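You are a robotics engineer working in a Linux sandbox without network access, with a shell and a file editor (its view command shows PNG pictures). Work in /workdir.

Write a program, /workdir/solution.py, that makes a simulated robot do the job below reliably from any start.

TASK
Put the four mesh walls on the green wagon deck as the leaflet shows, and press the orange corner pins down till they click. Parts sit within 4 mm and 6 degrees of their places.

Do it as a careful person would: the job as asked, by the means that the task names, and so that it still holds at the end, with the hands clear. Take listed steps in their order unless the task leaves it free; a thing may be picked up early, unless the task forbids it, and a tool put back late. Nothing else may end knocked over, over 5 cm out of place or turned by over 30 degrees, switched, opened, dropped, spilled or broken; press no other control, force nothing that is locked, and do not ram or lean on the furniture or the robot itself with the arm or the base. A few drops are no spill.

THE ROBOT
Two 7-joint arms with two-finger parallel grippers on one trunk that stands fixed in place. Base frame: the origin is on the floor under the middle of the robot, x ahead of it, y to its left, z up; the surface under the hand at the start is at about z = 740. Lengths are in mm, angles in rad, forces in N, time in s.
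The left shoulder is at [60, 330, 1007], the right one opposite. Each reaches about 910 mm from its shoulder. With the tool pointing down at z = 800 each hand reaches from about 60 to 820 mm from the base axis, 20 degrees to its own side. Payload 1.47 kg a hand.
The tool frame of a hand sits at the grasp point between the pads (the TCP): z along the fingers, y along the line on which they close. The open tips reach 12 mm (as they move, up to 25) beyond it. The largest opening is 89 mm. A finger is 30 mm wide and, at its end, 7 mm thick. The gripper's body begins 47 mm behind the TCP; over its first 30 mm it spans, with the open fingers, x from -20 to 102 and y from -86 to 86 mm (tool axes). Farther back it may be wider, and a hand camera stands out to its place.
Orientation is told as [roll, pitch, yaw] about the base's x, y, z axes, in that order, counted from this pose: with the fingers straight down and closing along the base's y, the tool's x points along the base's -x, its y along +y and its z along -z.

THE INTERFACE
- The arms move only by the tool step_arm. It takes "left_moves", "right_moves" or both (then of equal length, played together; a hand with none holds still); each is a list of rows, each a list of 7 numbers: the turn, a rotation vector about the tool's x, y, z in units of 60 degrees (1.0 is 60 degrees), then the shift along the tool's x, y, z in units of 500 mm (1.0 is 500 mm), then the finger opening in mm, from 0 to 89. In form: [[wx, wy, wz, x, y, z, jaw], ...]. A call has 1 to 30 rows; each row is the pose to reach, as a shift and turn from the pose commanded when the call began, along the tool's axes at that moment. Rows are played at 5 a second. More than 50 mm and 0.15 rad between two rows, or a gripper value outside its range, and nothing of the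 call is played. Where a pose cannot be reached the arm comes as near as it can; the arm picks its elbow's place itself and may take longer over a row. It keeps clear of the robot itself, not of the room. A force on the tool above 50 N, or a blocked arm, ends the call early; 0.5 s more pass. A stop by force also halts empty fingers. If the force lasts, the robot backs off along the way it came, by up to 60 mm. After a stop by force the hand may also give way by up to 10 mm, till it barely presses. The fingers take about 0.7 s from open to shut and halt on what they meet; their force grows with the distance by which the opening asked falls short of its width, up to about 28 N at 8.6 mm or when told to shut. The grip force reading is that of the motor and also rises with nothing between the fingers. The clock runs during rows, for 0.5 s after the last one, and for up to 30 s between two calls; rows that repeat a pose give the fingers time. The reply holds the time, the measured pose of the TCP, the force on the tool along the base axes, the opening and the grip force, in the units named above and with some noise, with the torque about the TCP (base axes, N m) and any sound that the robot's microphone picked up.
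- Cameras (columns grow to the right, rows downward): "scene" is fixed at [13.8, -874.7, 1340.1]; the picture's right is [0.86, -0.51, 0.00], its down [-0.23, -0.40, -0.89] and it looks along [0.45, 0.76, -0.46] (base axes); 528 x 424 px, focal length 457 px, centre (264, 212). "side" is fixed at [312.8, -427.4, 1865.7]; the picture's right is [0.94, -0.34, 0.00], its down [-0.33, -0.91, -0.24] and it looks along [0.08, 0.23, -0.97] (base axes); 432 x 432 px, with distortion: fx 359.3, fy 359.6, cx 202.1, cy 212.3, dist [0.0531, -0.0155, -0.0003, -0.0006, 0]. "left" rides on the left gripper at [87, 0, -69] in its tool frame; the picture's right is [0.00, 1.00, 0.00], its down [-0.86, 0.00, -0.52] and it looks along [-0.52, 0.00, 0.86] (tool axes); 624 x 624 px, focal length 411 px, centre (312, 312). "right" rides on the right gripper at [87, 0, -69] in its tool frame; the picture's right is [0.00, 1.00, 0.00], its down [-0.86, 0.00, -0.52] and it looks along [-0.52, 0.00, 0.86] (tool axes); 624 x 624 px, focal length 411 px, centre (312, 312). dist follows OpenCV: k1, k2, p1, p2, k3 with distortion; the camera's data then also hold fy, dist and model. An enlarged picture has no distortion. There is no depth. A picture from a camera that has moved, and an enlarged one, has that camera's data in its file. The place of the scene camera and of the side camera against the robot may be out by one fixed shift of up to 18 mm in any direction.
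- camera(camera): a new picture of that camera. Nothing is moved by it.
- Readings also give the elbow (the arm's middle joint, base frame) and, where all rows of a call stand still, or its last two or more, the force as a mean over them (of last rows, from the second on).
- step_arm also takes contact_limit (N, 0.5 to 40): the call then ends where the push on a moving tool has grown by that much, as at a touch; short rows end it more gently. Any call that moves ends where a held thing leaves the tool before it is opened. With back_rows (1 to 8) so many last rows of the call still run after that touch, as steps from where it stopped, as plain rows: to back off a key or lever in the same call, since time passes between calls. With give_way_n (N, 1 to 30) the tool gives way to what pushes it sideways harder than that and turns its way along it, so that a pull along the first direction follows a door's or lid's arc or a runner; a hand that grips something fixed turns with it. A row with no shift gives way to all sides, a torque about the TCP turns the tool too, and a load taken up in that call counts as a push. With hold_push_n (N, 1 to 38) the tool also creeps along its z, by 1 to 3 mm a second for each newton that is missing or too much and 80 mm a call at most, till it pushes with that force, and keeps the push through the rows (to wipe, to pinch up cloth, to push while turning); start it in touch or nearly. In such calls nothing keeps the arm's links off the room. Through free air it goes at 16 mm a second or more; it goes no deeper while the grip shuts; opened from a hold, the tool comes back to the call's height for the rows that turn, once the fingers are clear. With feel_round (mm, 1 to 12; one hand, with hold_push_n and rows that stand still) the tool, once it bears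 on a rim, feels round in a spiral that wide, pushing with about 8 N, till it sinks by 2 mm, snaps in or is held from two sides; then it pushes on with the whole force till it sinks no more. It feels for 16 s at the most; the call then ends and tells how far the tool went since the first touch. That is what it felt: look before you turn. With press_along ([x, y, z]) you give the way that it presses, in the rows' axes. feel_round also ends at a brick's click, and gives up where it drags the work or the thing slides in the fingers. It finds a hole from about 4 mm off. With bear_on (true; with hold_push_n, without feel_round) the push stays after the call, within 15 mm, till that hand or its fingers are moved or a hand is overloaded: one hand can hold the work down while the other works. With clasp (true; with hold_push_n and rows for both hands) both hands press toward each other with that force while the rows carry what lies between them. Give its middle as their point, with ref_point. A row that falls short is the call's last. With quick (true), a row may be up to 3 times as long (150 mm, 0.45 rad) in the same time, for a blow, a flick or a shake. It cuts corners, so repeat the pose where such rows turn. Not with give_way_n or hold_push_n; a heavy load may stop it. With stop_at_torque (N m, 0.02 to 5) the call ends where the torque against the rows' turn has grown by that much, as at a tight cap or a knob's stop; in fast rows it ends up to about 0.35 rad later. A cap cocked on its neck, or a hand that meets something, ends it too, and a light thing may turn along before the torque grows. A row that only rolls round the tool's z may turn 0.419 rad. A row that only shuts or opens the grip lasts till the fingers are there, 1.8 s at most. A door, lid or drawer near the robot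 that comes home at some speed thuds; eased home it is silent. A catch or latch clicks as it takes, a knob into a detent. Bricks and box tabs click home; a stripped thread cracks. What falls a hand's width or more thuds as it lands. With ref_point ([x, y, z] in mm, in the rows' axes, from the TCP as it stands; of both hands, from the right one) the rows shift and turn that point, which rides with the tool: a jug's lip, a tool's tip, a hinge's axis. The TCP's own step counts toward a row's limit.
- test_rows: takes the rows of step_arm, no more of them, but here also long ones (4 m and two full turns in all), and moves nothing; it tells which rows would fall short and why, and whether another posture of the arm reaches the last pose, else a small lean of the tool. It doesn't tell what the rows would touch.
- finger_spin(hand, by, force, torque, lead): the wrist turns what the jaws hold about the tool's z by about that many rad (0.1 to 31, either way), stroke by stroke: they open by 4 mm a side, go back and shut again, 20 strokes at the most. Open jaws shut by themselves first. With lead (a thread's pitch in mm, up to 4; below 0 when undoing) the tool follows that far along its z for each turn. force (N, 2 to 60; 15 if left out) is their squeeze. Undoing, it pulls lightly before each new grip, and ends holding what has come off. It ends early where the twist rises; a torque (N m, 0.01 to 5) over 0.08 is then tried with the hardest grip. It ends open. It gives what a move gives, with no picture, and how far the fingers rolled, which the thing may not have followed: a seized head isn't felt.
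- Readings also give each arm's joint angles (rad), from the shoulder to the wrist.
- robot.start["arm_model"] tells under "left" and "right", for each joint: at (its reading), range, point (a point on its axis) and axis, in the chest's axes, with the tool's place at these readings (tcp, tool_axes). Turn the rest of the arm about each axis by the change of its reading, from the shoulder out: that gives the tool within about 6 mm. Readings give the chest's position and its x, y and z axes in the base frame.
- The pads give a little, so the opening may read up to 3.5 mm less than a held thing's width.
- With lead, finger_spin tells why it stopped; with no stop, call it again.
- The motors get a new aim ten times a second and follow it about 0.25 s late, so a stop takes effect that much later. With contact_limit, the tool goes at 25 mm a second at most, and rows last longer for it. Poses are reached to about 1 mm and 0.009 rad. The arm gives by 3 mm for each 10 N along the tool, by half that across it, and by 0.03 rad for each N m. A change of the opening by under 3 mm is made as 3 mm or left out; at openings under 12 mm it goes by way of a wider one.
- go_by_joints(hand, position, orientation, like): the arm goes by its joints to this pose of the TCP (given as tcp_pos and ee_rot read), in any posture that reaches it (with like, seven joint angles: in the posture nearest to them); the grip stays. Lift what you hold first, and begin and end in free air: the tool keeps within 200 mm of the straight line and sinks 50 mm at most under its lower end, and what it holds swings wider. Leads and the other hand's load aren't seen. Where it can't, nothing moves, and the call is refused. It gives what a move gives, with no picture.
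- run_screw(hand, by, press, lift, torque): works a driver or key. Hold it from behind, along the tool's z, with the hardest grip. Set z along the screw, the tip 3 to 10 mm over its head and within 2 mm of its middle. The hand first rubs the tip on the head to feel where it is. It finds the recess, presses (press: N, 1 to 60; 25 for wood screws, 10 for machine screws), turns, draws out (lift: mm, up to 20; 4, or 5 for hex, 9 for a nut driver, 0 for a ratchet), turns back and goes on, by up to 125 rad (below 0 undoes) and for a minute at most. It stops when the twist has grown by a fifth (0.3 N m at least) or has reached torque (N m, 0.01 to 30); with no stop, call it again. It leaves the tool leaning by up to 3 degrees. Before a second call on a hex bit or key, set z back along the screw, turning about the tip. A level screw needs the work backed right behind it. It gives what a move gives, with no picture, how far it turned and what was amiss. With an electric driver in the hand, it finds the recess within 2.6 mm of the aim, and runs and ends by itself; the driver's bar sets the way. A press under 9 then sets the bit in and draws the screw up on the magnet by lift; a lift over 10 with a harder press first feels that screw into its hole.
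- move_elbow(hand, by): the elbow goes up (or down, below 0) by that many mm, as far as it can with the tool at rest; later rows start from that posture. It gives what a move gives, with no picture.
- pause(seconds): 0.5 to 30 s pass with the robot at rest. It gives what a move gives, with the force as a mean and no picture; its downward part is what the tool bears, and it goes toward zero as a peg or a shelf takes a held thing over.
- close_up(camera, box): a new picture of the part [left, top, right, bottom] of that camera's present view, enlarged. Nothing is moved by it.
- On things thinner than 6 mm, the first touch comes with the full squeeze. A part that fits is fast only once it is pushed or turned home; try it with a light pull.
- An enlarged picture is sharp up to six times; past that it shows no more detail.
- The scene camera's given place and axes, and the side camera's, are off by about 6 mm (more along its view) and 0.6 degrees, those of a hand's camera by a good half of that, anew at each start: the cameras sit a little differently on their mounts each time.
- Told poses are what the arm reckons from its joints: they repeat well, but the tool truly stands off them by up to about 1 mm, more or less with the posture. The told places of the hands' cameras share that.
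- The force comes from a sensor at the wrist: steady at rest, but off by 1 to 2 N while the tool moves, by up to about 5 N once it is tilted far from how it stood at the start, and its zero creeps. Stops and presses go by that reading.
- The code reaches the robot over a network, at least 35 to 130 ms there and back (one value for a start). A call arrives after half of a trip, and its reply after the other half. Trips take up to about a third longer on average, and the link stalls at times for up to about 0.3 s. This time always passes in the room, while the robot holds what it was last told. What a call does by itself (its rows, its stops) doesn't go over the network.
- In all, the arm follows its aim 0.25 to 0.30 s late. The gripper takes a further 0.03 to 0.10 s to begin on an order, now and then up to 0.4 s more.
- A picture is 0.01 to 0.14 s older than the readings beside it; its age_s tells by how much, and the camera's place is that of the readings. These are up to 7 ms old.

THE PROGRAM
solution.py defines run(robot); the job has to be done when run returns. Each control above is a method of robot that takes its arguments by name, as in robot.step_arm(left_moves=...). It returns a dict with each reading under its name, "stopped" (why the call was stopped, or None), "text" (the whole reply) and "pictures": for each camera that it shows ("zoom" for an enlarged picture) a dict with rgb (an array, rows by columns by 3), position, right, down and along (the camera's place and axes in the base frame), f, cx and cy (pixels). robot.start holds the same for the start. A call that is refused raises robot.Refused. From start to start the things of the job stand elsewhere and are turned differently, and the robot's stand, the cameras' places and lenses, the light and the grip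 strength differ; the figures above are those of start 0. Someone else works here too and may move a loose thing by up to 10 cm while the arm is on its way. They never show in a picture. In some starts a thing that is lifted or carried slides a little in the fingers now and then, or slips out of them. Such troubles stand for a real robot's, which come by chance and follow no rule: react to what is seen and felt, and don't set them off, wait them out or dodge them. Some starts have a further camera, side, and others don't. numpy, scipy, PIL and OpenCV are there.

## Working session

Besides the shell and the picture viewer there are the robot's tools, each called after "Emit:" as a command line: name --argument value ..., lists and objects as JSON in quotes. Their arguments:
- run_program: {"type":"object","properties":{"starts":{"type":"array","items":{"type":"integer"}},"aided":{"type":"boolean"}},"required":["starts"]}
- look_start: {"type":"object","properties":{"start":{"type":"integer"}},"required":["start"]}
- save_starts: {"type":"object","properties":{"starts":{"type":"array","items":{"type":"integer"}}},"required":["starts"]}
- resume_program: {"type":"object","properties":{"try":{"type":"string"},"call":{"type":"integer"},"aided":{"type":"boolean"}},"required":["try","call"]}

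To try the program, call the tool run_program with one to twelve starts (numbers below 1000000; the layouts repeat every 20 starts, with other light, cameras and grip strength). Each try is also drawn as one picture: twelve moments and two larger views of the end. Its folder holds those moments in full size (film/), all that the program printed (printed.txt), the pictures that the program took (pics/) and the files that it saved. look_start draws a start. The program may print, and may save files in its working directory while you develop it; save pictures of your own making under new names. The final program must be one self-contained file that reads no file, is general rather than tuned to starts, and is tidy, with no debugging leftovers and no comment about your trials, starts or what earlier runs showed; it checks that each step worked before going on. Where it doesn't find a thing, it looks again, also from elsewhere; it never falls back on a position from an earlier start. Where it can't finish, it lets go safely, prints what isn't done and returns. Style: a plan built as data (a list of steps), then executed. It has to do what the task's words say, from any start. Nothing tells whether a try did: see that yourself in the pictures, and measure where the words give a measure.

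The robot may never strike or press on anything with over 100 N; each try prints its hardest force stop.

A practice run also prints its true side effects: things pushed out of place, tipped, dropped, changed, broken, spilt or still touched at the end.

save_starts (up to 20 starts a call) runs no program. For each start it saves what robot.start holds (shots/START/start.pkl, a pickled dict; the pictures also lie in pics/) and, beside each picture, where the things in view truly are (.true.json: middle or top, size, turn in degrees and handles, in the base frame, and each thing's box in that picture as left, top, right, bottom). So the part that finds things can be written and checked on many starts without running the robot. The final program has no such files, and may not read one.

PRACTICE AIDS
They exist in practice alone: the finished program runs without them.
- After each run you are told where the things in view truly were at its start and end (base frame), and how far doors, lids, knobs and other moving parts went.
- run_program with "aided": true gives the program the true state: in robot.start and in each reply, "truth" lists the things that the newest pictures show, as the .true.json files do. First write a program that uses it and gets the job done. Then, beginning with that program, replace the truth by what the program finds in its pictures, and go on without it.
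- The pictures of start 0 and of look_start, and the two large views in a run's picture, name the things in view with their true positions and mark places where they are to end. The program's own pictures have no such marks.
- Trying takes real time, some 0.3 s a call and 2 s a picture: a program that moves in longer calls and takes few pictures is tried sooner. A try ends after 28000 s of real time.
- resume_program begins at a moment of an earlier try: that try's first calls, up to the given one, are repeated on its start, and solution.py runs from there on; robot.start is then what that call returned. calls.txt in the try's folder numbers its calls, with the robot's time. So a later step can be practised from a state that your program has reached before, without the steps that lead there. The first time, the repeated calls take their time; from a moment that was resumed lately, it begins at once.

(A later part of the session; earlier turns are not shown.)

```bash
cd /workdir && wc -l core.py && sed -n 1,420p core.py
```

```text
1180 core.py
"""Stand the four mesh walls on the wagon deck and lock them with the four corner pins.

The hand cameras find the deck by its holes, the walls by their eyes and the pins by their heads.
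The job is then planned as a list of steps; each step looks, acts and looks again until its part
is seen in its place. A wall that falls is found by its frame and picked up as it lies. Lengths
are in mm, angles in rad and forces in N; points are in the base frame unless told otherwise.
"""
from contextlib import suppress
from dataclasses import dataclass, field
from itertools import product

import cv2
import numpy as np
from scipy import ndimage
from scipy.optimize import least_squares
from scipy.signal import fftconvolve
from scipy.spatial import cKDTree
from scipy.spatial.transform import Rotation

AHEAD, LEFT, UP = np.eye(3)
QUARTER = np.pi / 2

# The robot. Places are the left arm's; the right arm's are mirrored.
TABLE_Z = 740
SHOULDER = np.array([60.0, 330.0, 1007.0])
WRIST, WRIST_REACH = np.array([0.0, 0.0, -298.0]), 700
CAMERA_PLACE = np.array([87.0, 0.0, -69.0])
CAMERA_AXES = np.array([[0, 1, 0], [-0.856, 0, -0.517], [-0.517, 0, 0.856]]).T
CAMERA_FOCAL, CAMERA_SIZE = 411, 624
SHUT_TIPS = 24
PARK = np.array([380.0, 520.0, 1100.0])
EASY_POSTURE = [-0.5, -0.4, 0.0, 2.1, 0.0, 1.43, -0.5]

# The room that a hand takes on its way in, as blocks of (least x, most x, most y, most z) in the tool's frame.
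HAND_BLOCKS = np.array([(-15, 15, 23, 24), (-15, 15, 30, 0), (-13, 13, 52, -25), (-13, 13, 70, -42),
                        (-28, 28, 52, -45), (0, 108, 13, -65), (-56, 38, 40, -82)])

# The kit. The deck's own frame lies in the middle of its top face, with y along the long sides.
DECK_ABOVE_TABLE = 32
CORNERS = [(x, y, 0) for x in (-115, 115) for y in (-200, 200)]
PEG_HOLES = [(i * x, j * y, 0) for x, y in ((115, 130), (62.5, 200)) for i in (-1, 1) for j in (-1, 1)]
HOLES = np.array(CORNERS + PEG_HOLES, float)
HOLE_RADII = [3.5] * len(CORNERS) + [4.5] * len(PEG_HOLES)
DECK_BARS = ([((x - 12, -212, -20), (x + 12, 212, 2)) for x in (-115, 115)]
             + [((-125, y - 12, -20), (125, y + 12, 2)) for y in (-200, -70, 70, 200)])
WALL_HEIGHT, BAR = 100, 12
PEG_LENGTH, PEG_RADIUS = 17, 3.5
EYE_HEIGHT, EYE_RADII = 18, (5.0, 7.4)
PIN_LENGTH, HEAD_WIDTH, HEAD_HEIGHT = 134, 20, 22
HEAD_SEEN_BELOW_TOP = 9

# The way of working. Heights are counted from the deck.
GRIP_DEPTH, GRIP_PLAY = 14, 10
CARRY_HEIGHT, TURNING_HEIGHT, LOOK_HEIGHT = 268, 390, 320
SHOWING_PLACE = np.array([420.0, 50.0, 1070.0])
PASSING_PLACE = np.array([360.0, -130.0, 1110.0])
FEELING_PATTERN = [(0, 0), (0, 0), (2.5, 0), (-2.5, 0), (1.2, 2.2), (-1.2, -2.2), (-1.2, 2.2), (1.2, -2.2),
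                   (5, 0), (-5, 0)]
PRESS_FORCE = 36
ATTEMPTS = 8

# Camera stations of the left hand as (place, heading, lean).
DECK_SEARCH = [((400, 30, 1170), 0, 0.45), ((400, 250, 1170), 0, 0.45), ((560, 120, 1130), 0, 0.45),
               ((420, 150, 1170), 0, 0.0)]
SURVEY_FROM_DECK = [((-20, 30, 360), 0, 0.45), ((130, 0, 320), 0, 0.0), ((40, -60, 400), -QUARTER, 0.0),
                    ((150, 290, 390), 0, 0.0), ((70, 340, 400), 0, 0.45), ((60, 230, 390), QUARTER, 0.0),
                    ((-10, 130, 320), QUARTER, 0.25)]


class Trouble(Exception):
    """Something did not go as planned; the text says what."""


# ---------------------------------------------------------------- geometry

def unit(vectors):
    return vectors / np.linalg.norm(vectors, axis=-1, keepdims=True)


def distance(points, point):
    return np.linalg.norm(points - point, axis=-1)


def turned(rotation_vector):
    return Rotation.from_rotvec(rotation_vector).as_matrix()


def level_direction(heading):
    return np.array([np.cos(heading), np.sin(heading), 0.0])


def facing(heading, lean=0.0):
    """Tool axes with the fingers down and the camera towards heading, leaning out that way."""
    return turned(heading * UP) @ np.diag([1.0, -1.0, -1.0]) @ turned([0, lean, 0])


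def upright_along(line, towards):
    """Axes with z down and x level along a line, in the sense nearer to towards."""
    return facing(np.arctan2(line[1], line[0]) + np.pi * (line @ towards < 0))


def level_grid(middle, half, step):
    ticks = np.arange(-half, half + step / 2, step)
    x, y = np.meshgrid(ticks, ticks, indexing="ij")
    return middle + np.stack([x, y, 0 * x], axis=-1)


def box_points(least, most, counts=(2, 2, 2)):
    """Points spread evenly through a box; its corners unless more are asked for."""
    return np.array(list(product(*map(np.linspace, least, most, counts))))


def beyond(values, margin):
    """The values, each brought nearer to zero by a margin."""
    return values - np.clip(values, -margin, margin)


def peak(values):
    return np.unravel_index(values.argmax(), values.shape)


def cross_rays(rays):
    """The point nearest to some (origin, direction) rays, and by how much the worst one misses it."""
    across = [np.eye(3) - np.outer(direction, direction) for _, direction in rays]
    point = np.linalg.lstsq(sum(across), sum(a @ ray[0] for a, ray in zip(across, rays)), rcond=None)[0]
    return point, max(np.linalg.norm(a @ (point - ray[0])) for a, ray in zip(across, rays))


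@dataclass(eq=False)
class Pose:
    """A frame: its place, and its axes as the columns of a matrix."""
    place: np.ndarray
    axes: np.ndarray

    def point(self, own):
        return self.place + np.asarray(own, float) @ self.axes.T

    def own(self, points):
        return (points - self.place) @ self.axes

    def __matmul__(self, inner):
        return Pose(self.point(inner.place), self.axes @ inner.axes)

    def inverse(self):
        return Pose(self.own(0), self.axes.T)

    def moved(self, shift):
        return Pose(self.place + shift, self.axes)

    def at_height(self, z):
        return self.moved((z - self.place[2]) * UP)

    def end_for_end(self):
        return Pose(self.place, self.axes * [-1, -1, 1])


@dataclass(frozen=True)
class WallKind:
    """A wall's measures. Its own frame lies in the middle of its top, with x along it and z down."""
    length: float
    peg_span: float
    eye_span: float
    eye_drop: float

    def eyes(self):
        return np.array([[end * self.eye_span / 2, 0, self.eye_drop] for end in (-1, 1)])

    def bounds(self):
        half = self.eye_span / 2 + EYE_RADII[1]
        return box_points((-half, -BAR / 2 - 2, -2), (half, BAR / 2 + 2, WALL_HEIGHT + 2))

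    def rods(self):
        """Points along the bars, posts, eyes and pegs, with their rod's direction and half width."""
        post = (self.length - BAR) / 2
        rods = [((-post, 0, z), (post, 0, z), 20, BAR / 2) for z in (BAR / 2, WALL_HEIGHT - BAR / 2)]
        for x, start, length, count, half in ((post, BAR, WALL_HEIGHT - 2 * BAR, 8, BAR / 2),
                                              (self.eye_span / 2, self.eye_drop, EYE_HEIGHT, 4, EYE_RADII[1]),
                                              (self.peg_span / 2, WALL_HEIGHT, PEG_LENGTH, 4, PEG_RADIUS)):
            rods += [((end, 0, start + 2), (end, 0, start + length - 2), count, half) for end in (-x, x)]
        samples = [(point, unit(np.subtract(last, first)), half)
                   for first, last, count, half in rods for point in np.linspace(first, last, count)]
        return [np.array(column) for column in zip(*samples)]

    def standing(self, eyes):
        """The pose of an upright wall with its eyes at these places."""
        return Pose(eyes.mean(axis=0) + self.eye_drop * UP, upright_along(eyes[1] - eyes[0], AHEAD + LEFT))


SHORT_END = WallKind(length=200, peg_span=125, eye_span=230, eye_drop=22)
LONG_SIDE = WallKind(length=370, peg_span=260, eye_span=400, eye_drop=0)
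WALL_MIDDLE, WALL_FOOT = WALL_HEIGHT / 2 * UP, WALL_HEIGHT * UP


# ---------------------------------------------------------------- pictures

class View(Pose):
    """A hand camera's picture, with the camera's pose corrected by the error of its mount."""

    def __init__(self, picture, mount):
        self.rgb = np.asarray(picture["rgb"], np.float32)
        self.told_place = np.array(picture["position"], float)
        self.told_axes = np.array([picture[axis] for axis in ("right", "down", "along")], float).T
        self.focal = picture["f"]
        self.middle = np.array([picture["cx"], picture["cy"]]) - 0.5
        self.remount(mount)

    def remount(self, mount):
        self.place = self.told_place + self.told_axes @ mount[:3]
        self.axes = self.told_axes @ turned(mount[3:])

    def pixel(self, points):
        seen = self.own(points)
        return self.middle + self.focal * seen[..., :2] / np.maximum(seen[..., 2:], 1.0)

    def ray(self, pixel):
        return unit(self.axes @ np.append((pixel - self.middle) / self.focal, 1))

    def on_level(self, pixel, z):
        ray = self.ray(pixel)
        return self.place + ray * (z - self.place[2]) / ray[2]

    def sample(self, image, grid, outside=0.0):
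        """An image of this view's size, read where a two-dimensional grid of points shows in it."""
        return cv2.remap(image, self.pixel(grid).astype(np.float32), None, cv2.INTER_LINEAR,
                         borderValue=(outside,) * 3)

    def behind_open_fingers(self):
        rows, columns = np.indices(self.rgb.shape[:2])
        side, down = np.abs(columns - self.middle[0]) / self.focal, (rows - self.middle[1]) / self.focal
        return (down > 0.62) | ((down > 0.12) & (side > 0.28))


def greenness(rgb):
    red, green, blue = np.moveaxis(rgb, -1, 0)
    return np.clip(((green - np.maximum(red, blue)) / (green + 10) - 0.02) / 0.12, 0, 1)


def orangeness(rgb):
    red, green, blue = np.moveaxis(rgb, -1, 0)
    return (red - 2 * green + blue) / (red + 20) * (red > blue + 10)


def edge_field(view, grid, step):
    """Edges on a grid as complex numbers: twice their direction, and a size that levels off at 1."""
    shade = cv2.GaussianBlur(np.log(view.sample(view.rgb, grid) + 12), (0, 0), 0.28 / step)
    slope = (np.gradient(shade, axis=0) + 1j * np.gradient(shade, axis=1)) / step
    edges = (slope ** 2).sum(axis=-1)
    return edges / (np.abs(edges) + 0.04)


def outline_match(edges, weight, normal):
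    """How fully an outline, given by its weight and its normals, shows at each place."""
    kernel = weight * np.exp(-2j * np.angle(normal)) / weight.sum()
    return np.maximum(fftconvolve(edges, kernel[::-1, ::-1], "same").real, 0)


# ---------------------------------------------------------------- finding the deck

def hole_likeness(view, grid, step):
    """The green paint on a grid, and how much each cell looks like a hole with paint all round."""
    rgb = view.sample(view.rgb, grid)
    paint = np.maximum(rgb[..., 1] - rgb[..., 0], 0)
    soft = cv2.GaussianBlur(paint, (0, 0), 1.0 / step)
    rim = np.array([np.roll(soft, np.round(7 / step * level_direction(angle)[:2]).astype(int), (0, 1))
                    for angle in np.arange(12) * np.pi / 6])
    core = cv2.GaussianBlur(paint, (0, 0), 1.8 / step)
    return paint, (rim.min(axis=0) - core) / (rim.max(axis=0) + 3)


def match_deck(view):
    """The deck whose pattern of holes shows in the view, or None."""
    best_votes, best = 6.5, None
    for z in TABLE_Z + DECK_ABOVE_TABLE + np.array([0, -25, 25]):
        grid = level_grid(view.on_level(view.middle - [0, 60], z), 450, 1.0)
        likeness = hole_likeness(view, grid, 1.0)[1]
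        spots = grid[(likeness == ndimage.maximum_filter(likeness, 15)) & (likeness > 0.25)]
        if len(spots) < 7:
            continue
        tree = cKDTree(spots)
        for yaw in np.radians(np.arange(-90, 90)):
            holes = HOLES @ turned(yaw * UP).T
            middles = (spots[:, None] - holes).reshape(-1, 3)
            misses = tree.query(middles[:, None] + holes, distance_upper_bound=12)[0]
            votes = np.clip(1 - (misses / 12) ** 2, 0, 1).sum(axis=1)
            if votes.max() > best_votes:
                best_votes, best = votes.max(), Pose(middles[votes.argmax()], turned(yaw * UP))
    return best


def spot_hole(view, guess, radius, reach, step=0.3):
    """The pixel of the hole near guess, or None."""
    grid = level_grid(guess, reach + 8, step)
    paint, likeness = hole_likeness(view, grid, step)
    likeness *= distance(grid, guess) < reach
    if likeness.max() < 0.25:
        return None
    middle = grid[peak(likeness)]
    for _ in range(4):
        away = distance(grid, middle)
        rim = np.median(paint[(away > radius + 1.7) & (away < radius + 3.2)])
        bare = np.clip((0.8 - paint / (rim + 0.01)) / 0.6, 0, 1) * (away < radius + 2)
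        if not -2.3 < np.sqrt(bare.sum() / np.pi) * step - radius < 1.2:
            return None
        middle = np.tensordot(bare, grid, 2) / bare.sum()
    return view.pixel(middle)


def fit_deck(views, deck, mount, reach, freedom):
    """Fit the deck's pose and the camera's mount to the holes in some views.

    freedom tells how far each of the mount's six numbers and the deck's x, y, z and yaw may be off.
    Returns the deck, the mount and the number of sightings that agree with them.
    """
    sightings = [(view, index, spot_hole(view, place, HOLE_RADII[index], reach))
                 for view in views for index, place in enumerate(deck.point(HOLES))]
    sightings = [sighting for sighting in sightings if sighting[2] is not None]

    def unpack(scaled):
        change = scaled * freedom
        return Pose(deck.place + change[6:9], turned(change[9] * UP) @ deck.axes), mount + change[:6]

    def misses(scaled):
        new_deck, new_mount = unpack(scaled)
        for view in views:
            view.remount(new_mount)
        holes = new_deck.point(HOLES)
        return np.array([view.pixel(holes[index]) - pixel for view, index, pixel in sightings]).reshape(-1, 2)

    scaled = least_squares(lambda s: np.append(2 * misses(s), s), np.zeros(10), loss="soft_l1").x
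    return *unpack(scaled), int((distance(misses(scaled), 0) < 2).sum())


# ---------------------------------------------------------------- finding the parts

def solid_where(views, images, grid):
    """How much each point of a grid has a colour in all the views that see it."""
    seen = np.array([view.sample(image, grid, np.nan) for view, image in zip(views, images)])
    return np.nan_to_num(seen, nan=1.0).min(axis=0) * (np.isfinite(seen).sum(axis=0) >= 2)


def colour_images(views, colour):
    return [np.where(view.behind_open_fingers(), np.nan, colour(view.rgb)).astype(np.float32) for view in views]


def near_line(points, ends, margin):
    share = np.clip((points - ends[0]) @ (ends[1] - ends[0]) / distance(*ends) ** 2, 0, 1)
    return distance(points[..., :2], (ends[0] + share[..., None] * (ends[1] - ends[0]))[..., :2]) < margin


def find_standing_wall(views, deck, kind, known, step=2.0):
    """The rough pose of a standing wall that lies between none of the known pairs of eyes, or None."""
    top = deck.place + WALL_HEIGHT * UP
    grid = level_grid(top - 0.7 * BAR * UP, 600, step)
    solid = solid_where(views, colour_images(views, greenness), grid)
    unclaimed = solid * np.prod([~near_line(grid, ends, BAR) for ends in known], axis=0)
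    maps, middle_cell = np.dstack([solid, unclaimed]).astype(np.float32), len(solid) // 2
    cells = np.indices(solid.shape).transpose(1, 2, 0) - middle_cell
    past, beside = round((kind.eye_span / 2 + 20) / step), round(25 / step)
    best_score, best = 0.55, None
    for heading in np.radians(np.arange(-90, 90, 1.5)):
        lookup = (cells @ turned(heading * UP)[:2, :2].T + middle_cell).astype(np.float32)
        aligned = cv2.remap(maps, lookup[..., 1], lookup[..., 0], cv2.INTER_LINEAR)
        patch, strip = cv2.blur(aligned[..., 0], (5, 7)), cv2.blur(aligned[..., 1], (5, round(kind.length / step)))
        score = strip - 0.2 * sum(np.roll(patch, sense * past, 0) + np.roll(strip, sense * beside, 1)
                                  for sense in (-1, 1))
        if score.max() > best_score:
            best_score = score.max()
            best = Pose(top + np.append((lookup[peak(score)] - middle_cell) * step, 0), facing(heading))
    return best


def find_heads(views, deck, known, step=4.0):
    """The rough places of the orange pin heads that are none of the known ones, the plainest first."""
    images = colour_images(views, lambda rgb: np.clip((orangeness(rgb) - 0.1) / 0.1, 0, 1))
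    grid = np.array([level_grid(deck.place + height * UP, 600, step) for height in np.arange(-32, 220, step)])
    solid = ndimage.uniform_filter([solid_where(views, images, level) for level in grid], 5)
    heads = []
    while len(known + heads) < len(CORNERS):
        for head in known + heads:
            solid[:, distance(grid[0, ..., :2], head[:2]) < 1.5 * HEAD_WIDTH] = 0
        if solid.max() < 0.35:
            break
        heads.append(grid[peak(solid)])
    return heads


def spot_eye(view, guess, reach, step=0.25):
    """The pixel of the wall's eye near guess, or None."""
    grid = level_grid(guess, reach + 12, step)
    edges = edge_field(view, grid, step)
    offset = level_grid(np.zeros(3), 11, step) @ [1, 1j, 0]
    match = np.max([outline_match(edges, sum(np.exp(-8 * (np.abs(offset) - size * radius) ** 2) / radius
                                             for radius in EYE_RADII), offset)
                    for size in np.geomspace(0.86, 1.3, 18)], axis=0)
    away = distance(grid, guess)
    best = peak((match - 0.005 * away) * (away < reach))
    if match[best] < 0.55:
        return None
    crest = np.maximum(match - 0.85 * match[best], 0) * (distance(grid, grid[best]) < 1)
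    return view.pixel(np.tensordot(crest, grid, 2) / crest.sum())


def spot_head(view, guess, reach, step=0.25):
    """The pixel of the pin head near guess, or None."""
    grid = level_grid(guess, reach + HEAD_WIDTH, step)
    orange = cv2.GaussianBlur(orangeness(view.sample(view.rgb, grid)), (0, 0), 0.4 / step)
    broad = cv2.GaussianBlur(orange, (0, 0), 4 / step)
    best = peak(np.where(distance(grid, guess) < reach, broad, -1))
    ground = np.median(orange)
    labels = ndimage.label(orange > (broad[best] + ground) / 2)[0]
    blob = ndimage.binary_fill_holes(labels == labels[best])
    if broad[best] < ground + 0.15 or not 0.5 < blob.sum() * (step / HEAD_WIDTH) ** 2 < 1.7:
        return None
    return view.pixel(grid[blob].mean(axis=0))


# ---------------------------------------------------------------- finding a wall in any pose

def fresh_paint(view, known):
    """1 where a view shows solid green, 0 where one of the known boxes accounts for that, else -1."""
```

```bash
cd /workdir && sed -n 420,800p core.py
```

```text
    """1 where a view shows solid green, 0 where one of the known boxes accounts for that, else -1."""
    solid = cv2.morphologyEx(cv2.GaussianBlur(greenness(view.rgb), (0, 0), 0.7), cv2.MORPH_OPEN, np.ones((5, 5)))
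    fresh = np.ones_like(solid)
    for corners in known:
        if view.own(corners)[:, 2].min() > 1:
            cv2.fillConvexPoly(fresh, cv2.convexHull(view.pixel(corners).round().astype(np.int32)), 0)
    return np.minimum(2 * solid - 1, fresh) * ~view.behind_open_fingers()


def outline_score(views, kind):
    """A function that tells, for many poses of a wall, how well its rods' outlines lie on the views' edges."""
    points, directions, halves = kind.rods()
    shades = [np.where(view.behind_open_fingers()[..., None], np.nan,
                       np.log(cv2.GaussianBlur(view.rgb, (0, 0), 0.7) + 12)) for view in views]

    def score(places, axes):
        total = 0
        for view, shade in zip(views, shades):
            across = unit(np.cross(directions, points - (view.place - places)[:, None] @ axes))
            rim = halves[:, None] * np.where(halves[:, None] == BAR / 2, np.abs(across).sum(-1, keepdims=True), 1)
            for side in (-across, across):
                inner, outer = (view.sample(shade, places[:, None] + (points + side * (rim + out)) @ axes.swapaxes(1, 2),
                                            np.nan) for out in (-1, 1))
                contrast, greener = distance(inner, outer), (inner - outer) @ [-1, 1, 0]
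                total += np.nansum(contrast / (contrast + 0.5) + greener / (np.abs(greener) + 0.15), axis=1)
        return total / (4 * len(points) * len(views))

    return score


def climb(score, places, axes, kind, strides, chance):
    """Better a crowd of a wall's poses by random steps, the best replacing the worst. Returns the winner."""
    scores, few = score(places, axes), len(places) // 25
    for stride in strides:
        shifts, turns = stride * chance.random((len(places), 1)) * chance.normal(size=(2, len(places), 3))
        new_places, new_axes = places + shifts, axes @ turned(turns / [70, kind.length / 2, kind.length / 2])
        new_scores = score(new_places, new_axes)
        better = new_scores > scores
        order = np.argsort(np.maximum(scores, new_scores))
        for crowd, new in ((places, new_places), (axes, new_axes), (scores, new_scores)):
            crowd[better] = new[better]
            crowd[order[:few]] = crowd[order[-few:]]
    return scores.max(), Pose(places[scores.argmax()], axes[scores.argmax()])


def fit_wall(views, kind, near, known, step=4.0, draws=60000):
    """The pose of a wall near a point, however it lies, or None. known are the boxes of other green things."""
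    grid = np.array([level_grid(near + height * UP, 340, step) for height in np.arange(-160, 160, step)])
    rows = grid.reshape(-1, *grid.shape[2:])
    paint = np.maximum(np.mean([view.sample(fresh_paint(view, known), rows) for view in views], axis=0), 0)
    paint = paint.reshape(grid.shape[:3]).astype(float)
    if not paint.any():
        return None
    lure = np.where(grid[..., 2] < TABLE_Z - BAR, -1, paint + 2 * ndimage.gaussian_filter(paint, 1.5))
    points, chance = kind.rods()[0], np.random.default_rng(0)

    def cover(places, axes):
        x, y, z = np.moveaxis(places[:, None] + points @ axes.swapaxes(1, 2) - grid[0, 0, 0], -1, 0) / step
        return ndimage.map_coordinates(lure, [z, x, y], order=1).mean(axis=1)

    first, second = chance.choice(grid.reshape(-1, 3), (2, draws), p=paint.ravel() ** 3 / (paint ** 3).sum())
    along = unit(second - first + chance.normal(size=(draws, 3)))
    down = unit(np.cross(along, chance.normal(size=(draws, 3))))
    axes = np.stack([along, np.cross(down, along), down], axis=-1)
    places = (first + second) / 2 + along * chance.normal(0, kind.length / 4, (draws, 1)) - down * BAR / 2
    likely = np.argsort(cover(places, axes))[-300:]
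    covered, rough = climb(cover, places[likely], axes[likely], kind, np.geomspace(20, 2, 150), chance)
    outline, slides = outline_score(views, kind), np.outer(np.arange(-120, 121, 3), AHEAD)
    fits = [climb(outline, pose.point(slides), np.tile(pose.axes, (len(slides), 1, 1)), kind,
                  np.geomspace(8, 0.3, 80), chance) for pose in (rough, rough @ Pose(WALL_FOOT, turned(np.pi * AHEAD)))]
    outlined, pose = max(fits, key=lambda fit: fit[0])
    return pose if covered > 0.4 and outlined > 0.15 else None


# ---------------------------------------------------------------- seeing what a hand holds

def held_wall_depth(view, tool):
    """How far a held wall's top lies beyond the grasp point, from its bar's width, or None."""
    red, green, _ = np.moveaxis(cv2.GaussianBlur(view.rgb, (0, 0), 1.5), -1, 0)
    rise = np.gradient((green - red) / (green + 40), axis=1).astype(np.float32)
    edges = rise / (np.abs(rise) + 0.015)
    depths, shifts = np.meshgrid(np.arange(-22, 26, 0.25), np.arange(-1.6, 1.7, 0.1), indexing="ij")
    match = 1.0
    for side in (-1, 1):
        lines = np.broadcast_arrays(np.linspace(45, 78, 40), shifts.reshape(-1, 1) + side * BAR / 2,
                                    depths.reshape(-1, 1) + 2)
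        match *= np.maximum(-side * view.sample(edges, tool.point(np.stack(lines, -1))).mean(axis=1), 0)
    return depths.flat[match.argmax()] if match.max() > 0.2 else None


def held_pin_reach(view, tool):
    """How far a held pin's tip lies beyond the grasp point, from its head's lower rim, or None."""
    depths = np.arange(-2, 45, 0.2)
    front = np.stack(np.broadcast_arrays(HEAD_WIDTH / 2, np.linspace(-2, 2, 9)[:, None], depths), -1)
    orange = orangeness(view.sample(view.rgb, tool.point(front)).mean(axis=0))
    fall = ndimage.gaussian_filter1d(-orange, 3, order=1)
    return depths[fall.argmax()] + PIN_LENGTH - HEAD_HEIGHT + 1 if fall.max() > 0.02 else None


def spot_tip(view, guess, step=0.2):
    """The place of a hanging pin's tip near guess and level with it, or None."""
    sight = unit(guess - view.place)
    across = unit(np.cross(sight, UP))
    flat = level_grid(np.zeros(3), 24, step)
    grid = guess + flat[..., :1] * np.cross(sight, across) + flat[..., 1:2] * across
    edges = edge_field(view, grid, step)
    ahead, aside, _ = np.moveaxis(level_grid(np.zeros(3), 12, step), -1, 0)
    shape = np.abs(aside) < np.interp(-ahead, [-0.7, -0.4, 0.6, 1.9, 2.9], [0, 1, 2, 2.9, 3.05])
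    shape = cv2.GaussianBlur(shape.astype(float), (0, 0), 0.25 / step)
    normal = np.gradient(shape, axis=0) + 1j * np.gradient(shape, axis=1)
    stretches = (ahead > -2, (ahead <= -2) & (aside > 0), (ahead <= -2) & (aside < 0))
    match = np.cbrt(np.prod([outline_match(edges, stretch * np.abs(normal), normal) for stretch in stretches], 0))
    match *= distance(flat, 0) < 12
    return view.on_level(view.pixel(grid[peak(match)]), guess[2]) if match.max() > 0.55 else None


# ---------------------------------------------------------------- the hands

class Hand(Pose):
    """One arm with its gripper and camera. It keeps the deck's pose as this arm reckons it."""

    def __init__(self, robot, name):
        self.robot, self.name = robot, name
        self.side = 1 if name == "left" else -1
        self.mirror = np.array([1, self.side, 1])
        self.inward = -self.side * QUARTER
        self.mount = np.zeros(6)
        self.deck = None
        self.jaw = 89
        self.holding = False
        self.put_back_at = None
        self.read(robot.start)

    def read(self, reply):
        self.place = np.array(reply[f"{self.name}_tcp_pos"], float)
        self.axes = Rotation.from_euler("xyz", reply[f"{self.name}_ee_rot"]).as_matrix() @ np.diag([-1, 1, -1])
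        self.force = np.array(reply[f"{self.name}_ft_force"], float)
        self.width = reply[f"{self.name}_grip_width"]
        heard = [line for line in reply.get("text", "").splitlines() if "heard:" in line]
        self.clicked = any(word in line for line in heard for word in ("snap", "click"))

    # Moving

    def shift(self, shift, turn=np.zeros(3), stride=40, rest=1, **options):
        """Shift and turn the tool, both told along the base's axes. Returns whether it was stopped."""
        count = int(np.clip(np.ceil(max(np.linalg.norm(shift) / stride, np.linalg.norm(turn) / 0.13)), 1, 26))
        whole = np.append(turn @ self.axes / (np.pi / 3), shift @ self.axes / 500)
        rows = [[*(whole * min(row / count, 1)).tolist(), self.jaw] for row in range(1, count + rest + 1)]
        reply = self.robot.step_arm(**{f"{self.name}_moves": rows}, **options)
        self.read(reply)
        if self.holding and self.width < BAR / 2:
            self.holding = False
            raise Trouble("it slipped out of the fingers")
        return bool(reply["stopped"])

    def turn_to(self, axes):
        return Rotation.from_matrix(axes @ self.axes.T).as_rotvec()

    def move(self, pose, **options):
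        """Go straight to a pose; a wide turn goes by way of facing ahead, which the wrist can follow."""
        if np.linalg.norm(self.turn_to(pose.axes)) > 2.2:
            if self.shift((pose.place - self.place) / 2, self.turn_to(facing(0)), **options):
                return True
        return self.shift(pose.place - self.place, self.turn_to(pose.axes), **options)

    def travel(self, pose):
        if self.move(pose):
            raise Trouble(f"the {self.name} hand was stopped on its way")

    def settle(self, pose, lever=np.zeros(3)):
        """Bring the tool, or a point that rides with it, as near to a pose as the joints' play allows."""
        def miss(turn=np.zeros(3)):
            return pose.place - self.place - turned(turn) @ self.axes @ lever

        for _ in range(5):
            askew = np.abs(self.turn_to(pose.axes)).max() > 0.0055
            if not askew and np.abs(miss()).max() < 0.6:
                return
            turn = askew * beyond(self.turn_to(pose.axes), 0.003)
            if self.shift(beyond(miss(turn), 0.25), turn, stride=8, contact_limit=6):
                break
        if np.linalg.norm(miss()) > 2.5:
            raise Trouble(f"the {self.name} hand cannot get to its place")

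    def rise_to(self, z):
        if self.place[2] < z - 2:
            self.shift((z - self.place[2]) * UP)

    def set_jaw(self, opening):
        self.jaw, self.holding = opening, False
        self.shift(np.zeros(3), rest=3)

    def park(self):
        """Go up and out to the side, into a posture from which the whole kit is in easy reach."""
        self.rise_to(PARK[2] - 30)
        try:
            self.read(self.robot.go_by_joints(hand=self.name, position=(PARK * self.mirror).tolist(),
                                              orientation=[0, 0, np.pi], like=EASY_POSTURE))
        except self.robot.Refused:
            self.move(Pose(PARK * self.mirror, facing(0)))

    # Looking

    def put_camera(self, place, heading, lean):
        self.jaw = 89
        axes = facing(heading, lean)
        self.travel(Pose(place - axes @ CAMERA_PLACE, axes))

    def put_camera_over(self, point):
        """Look down from above a point, facing so that the wrist is neither cramped nor stretched."""
        def strain(heading):
            reach = distance((point - 155 * level_direction(heading))[:2], (SHOULDER * self.mirror)[:2])
            return max(0, 250 - reach, reach - 560) + 10 * abs(heading - now)

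        now = np.arctan2(self.axes[1, 0], self.axes[0, 0])
        height = max(self.deck.place[2] + LOOK_HEIGHT, point[2] + 190)
        self.put_camera(np.append(point[:2], height), min(np.linspace(-QUARTER, QUARTER, 13), key=strain), 0.3)

    def look(self):
        return View(self.robot.camera(camera=self.name)["pictures"][self.name], self.mount)

    def look_closely(self, point, radius):
        """An enlarged picture of a ball of that radius round a point."""
        seen = (self.own(point) - CAMERA_PLACE) @ CAMERA_AXES
        half = int(np.clip(CAMERA_FOCAL * radius / seen[2], 52, CAMERA_SIZE / 2))
        middle = np.clip(CAMERA_SIZE / 2 + CAMERA_FOCAL * seen[:2] / seen[2], half, CAMERA_SIZE - half).astype(int)
        box = [*(middle - half).tolist(), *(middle + half).tolist()]
        return View(self.robot.close_up(camera=self.name, box=box)["pictures"]["zoom"], self.mount)

    def pinpoint(self, guess, across, spot, reach=32):
        """Where a feature near guess is, by sightings from stations on either side of it, or None."""
        rays = []
        for tried, offset in enumerate((-30, 30, -5, 55)):
            if tried - len(rays) >= 2:
                break
            self.put_camera_over(guess + offset * across)
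            view = self.look_closely(guess, reach + 14)
            pixel = spot(view, guess, reach)
            if pixel is None:
                continue
            ray = (view.place, view.ray(pixel))
            for other in rays:
                point, miss = cross_rays([other, ray])
                if miss < 0.7 and distance(other[0], ray[0]) > 20 and abs(point[2] - guess[2]) < 60:
                    return point
            rays.append(ray)
        return None

    def look_round(self, point, line, length):
        """Pictures from above of the wider surroundings of a stretch of that length along a line."""
        stations = Pose(point, upright_along(line, AHEAD)).at_height(self.deck.place[2] + 200)
        views = []
        for row, along in enumerate(np.linspace(-0.5, 0.5, 3) * (length + 40)):
            for across in np.array([-130, 0, 130]) * (-1) ** row:
                self.put_camera_over(stations.point([along, across, 0]))
                views.append(self.look())
        return views

    def look_across(self, point):
        """Pictures from this hand's own side of what the other hand shows at a point."""
        views = []
        for bearing, slant in ((0, 0.7), (-0.45, 0.85), (0, 1.1), (0.45, 0.85)):
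            heading = self.inward + bearing
            station = point + 350 * (np.cos(slant) * UP - np.sin(slant) * level_direction(heading))
            self.put_camera(station, heading, slant + 0.4)
            views.append(self.look())
        return views

    # Handling

    def grasp(self, grip, width, play, feel=0):
        """Come in along the fingers, the last bit by feel if asked, and grip a part of that width."""
        self.jaw = width + 2 * play
        self.travel(grip.moved(-60 * grip.axes[:, 2]))
        near = grip.moved(-feel * grip.axes[:, 2])
        if self.move(near, stride=8, contact_limit=6):
            raise Trouble("the fingers met something on their way in")
        self.settle(near)
        if feel:
            self.shift(1.6 * feel * grip.axes[:, 2], stride=3, contact_limit=3)
        self.set_jaw(0)
        if not -4 < self.width - width < 6:
            raise Trouble("the fingers did not close on it")
        self.holding, self.put_back_at = True, Pose(self.place, self.axes)

    def take(self, grip, width, feel=0):
        """Come over a part, grip it and draw it off what it stands in or lies on."""
        self.jaw = width + 2 * GRIP_PLAY
        self.travel(grip.moved(-130 * grip.axes[:, 2]))
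        self.grasp(grip, width, GRIP_PLAY, feel)
        away = -grip.axes[:, 2] if grip.axes[2, 2] < -0.98 else UP
        if self.shift(30 * away, stride=12, rest=0, contact_limit=20):
            self.holding = False
            raise Trouble("it is stuck")

    def carry_over(self, pose, height=CARRY_HEIGHT):
        """Lift what is held clear of the kit and carry it over a pose."""
        self.rise_to(self.deck.place[2] + height)
        self.travel(pose.at_height(max(self.deck.place[2] + height, pose.place[2])))

    def clear_of(self, grip):
        """A pose drawn back from a grip in the air and off to this hand's own side."""
        return grip.moved(-65 * grip.axes[:, 2] + 130 * self.side * LEFT)

    def withdraw(self):
        """Let go of what the other hand holds in the air, and get out of its way."""
        self.set_jaw(60)
        clear = self.clear_of(self)
        self.shift(-65 * self.axes[:, 2], stride=20)
        self.move(clear)
        self.park()

    def let_go(self):
        """Open a little and rise clear of the kit."""
        self.set_jaw(min(self.width + 2 * GRIP_PLAY, 89))
        self.rise_to(self.deck.place[2] + LOOK_HEIGHT - 90)

    def back_off(self):
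        """Put back whatever is still held, and let go."""
        if self.holding:
            with suppress(Trouble):
                self.carry_over(self.put_back_at, max(CARRY_HEIGHT, self.place[2] - self.deck.place[2]))
                self.settle(self.put_back_at.at_height(self.place[2]))
                self.move(self.put_back_at, stride=8, contact_limit=6)
        self.let_go()


# ---------------------------------------------------------------- the parts and their steps

@dataclass(eq=False)
class Wall:
    kind: WallKind
    pose: Pose
    taken_to: Pose = None
    in_hand: Pose = None
    missed_grips: list = field(default_factory=list)

    def eyes(self):
        return self.pose.point(self.kind.eyes())


@dataclass(eq=False)
class Pin:
    head: np.ndarray
    taken_to: np.ndarray = None
    clicked: bool = False


@dataclass(frozen=True)
class Grip:
    """A way to hold a wall's long bar. Rolled by a quarter turn, the fingers pinch its edges from above the mesh."""
    along: float = 0
    roll: float = 0
    bar_z: float = BAR / 2

    def pinches(self):
        return abs(self.roll) == QUARTER

    def on_wall(self):
        depth = -SHUT_TIPS if self.pinches() else GRIP_DEPTH - BAR / 2
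        return Pose(self.bar_z * UP, turned(self.roll * AHEAD)) @ Pose(np.array([self.along, 0, depth]), np.eye(3))


GRIPS = [Grip(along, roll, bar_z) for along in range(-60, 61, 5)
         for roll, bar_z in [*product((0, -0.17, 0.17), [BAR / 2]),
                             *product((-QUARTER, QUARTER), (BAR / 2, WALL_HEIGHT - BAR / 2))]]


@dataclass
class Step:
    stage: int
    text: str
    action: callable
    hand: Hand
    part: object
    on_deck: np.ndarray


def is_straight(axes):
    """Whether a frame's z is, near enough, along that of the frame it is told in."""
    return abs(axes[2, 2]) > np.cos(0.035)
```

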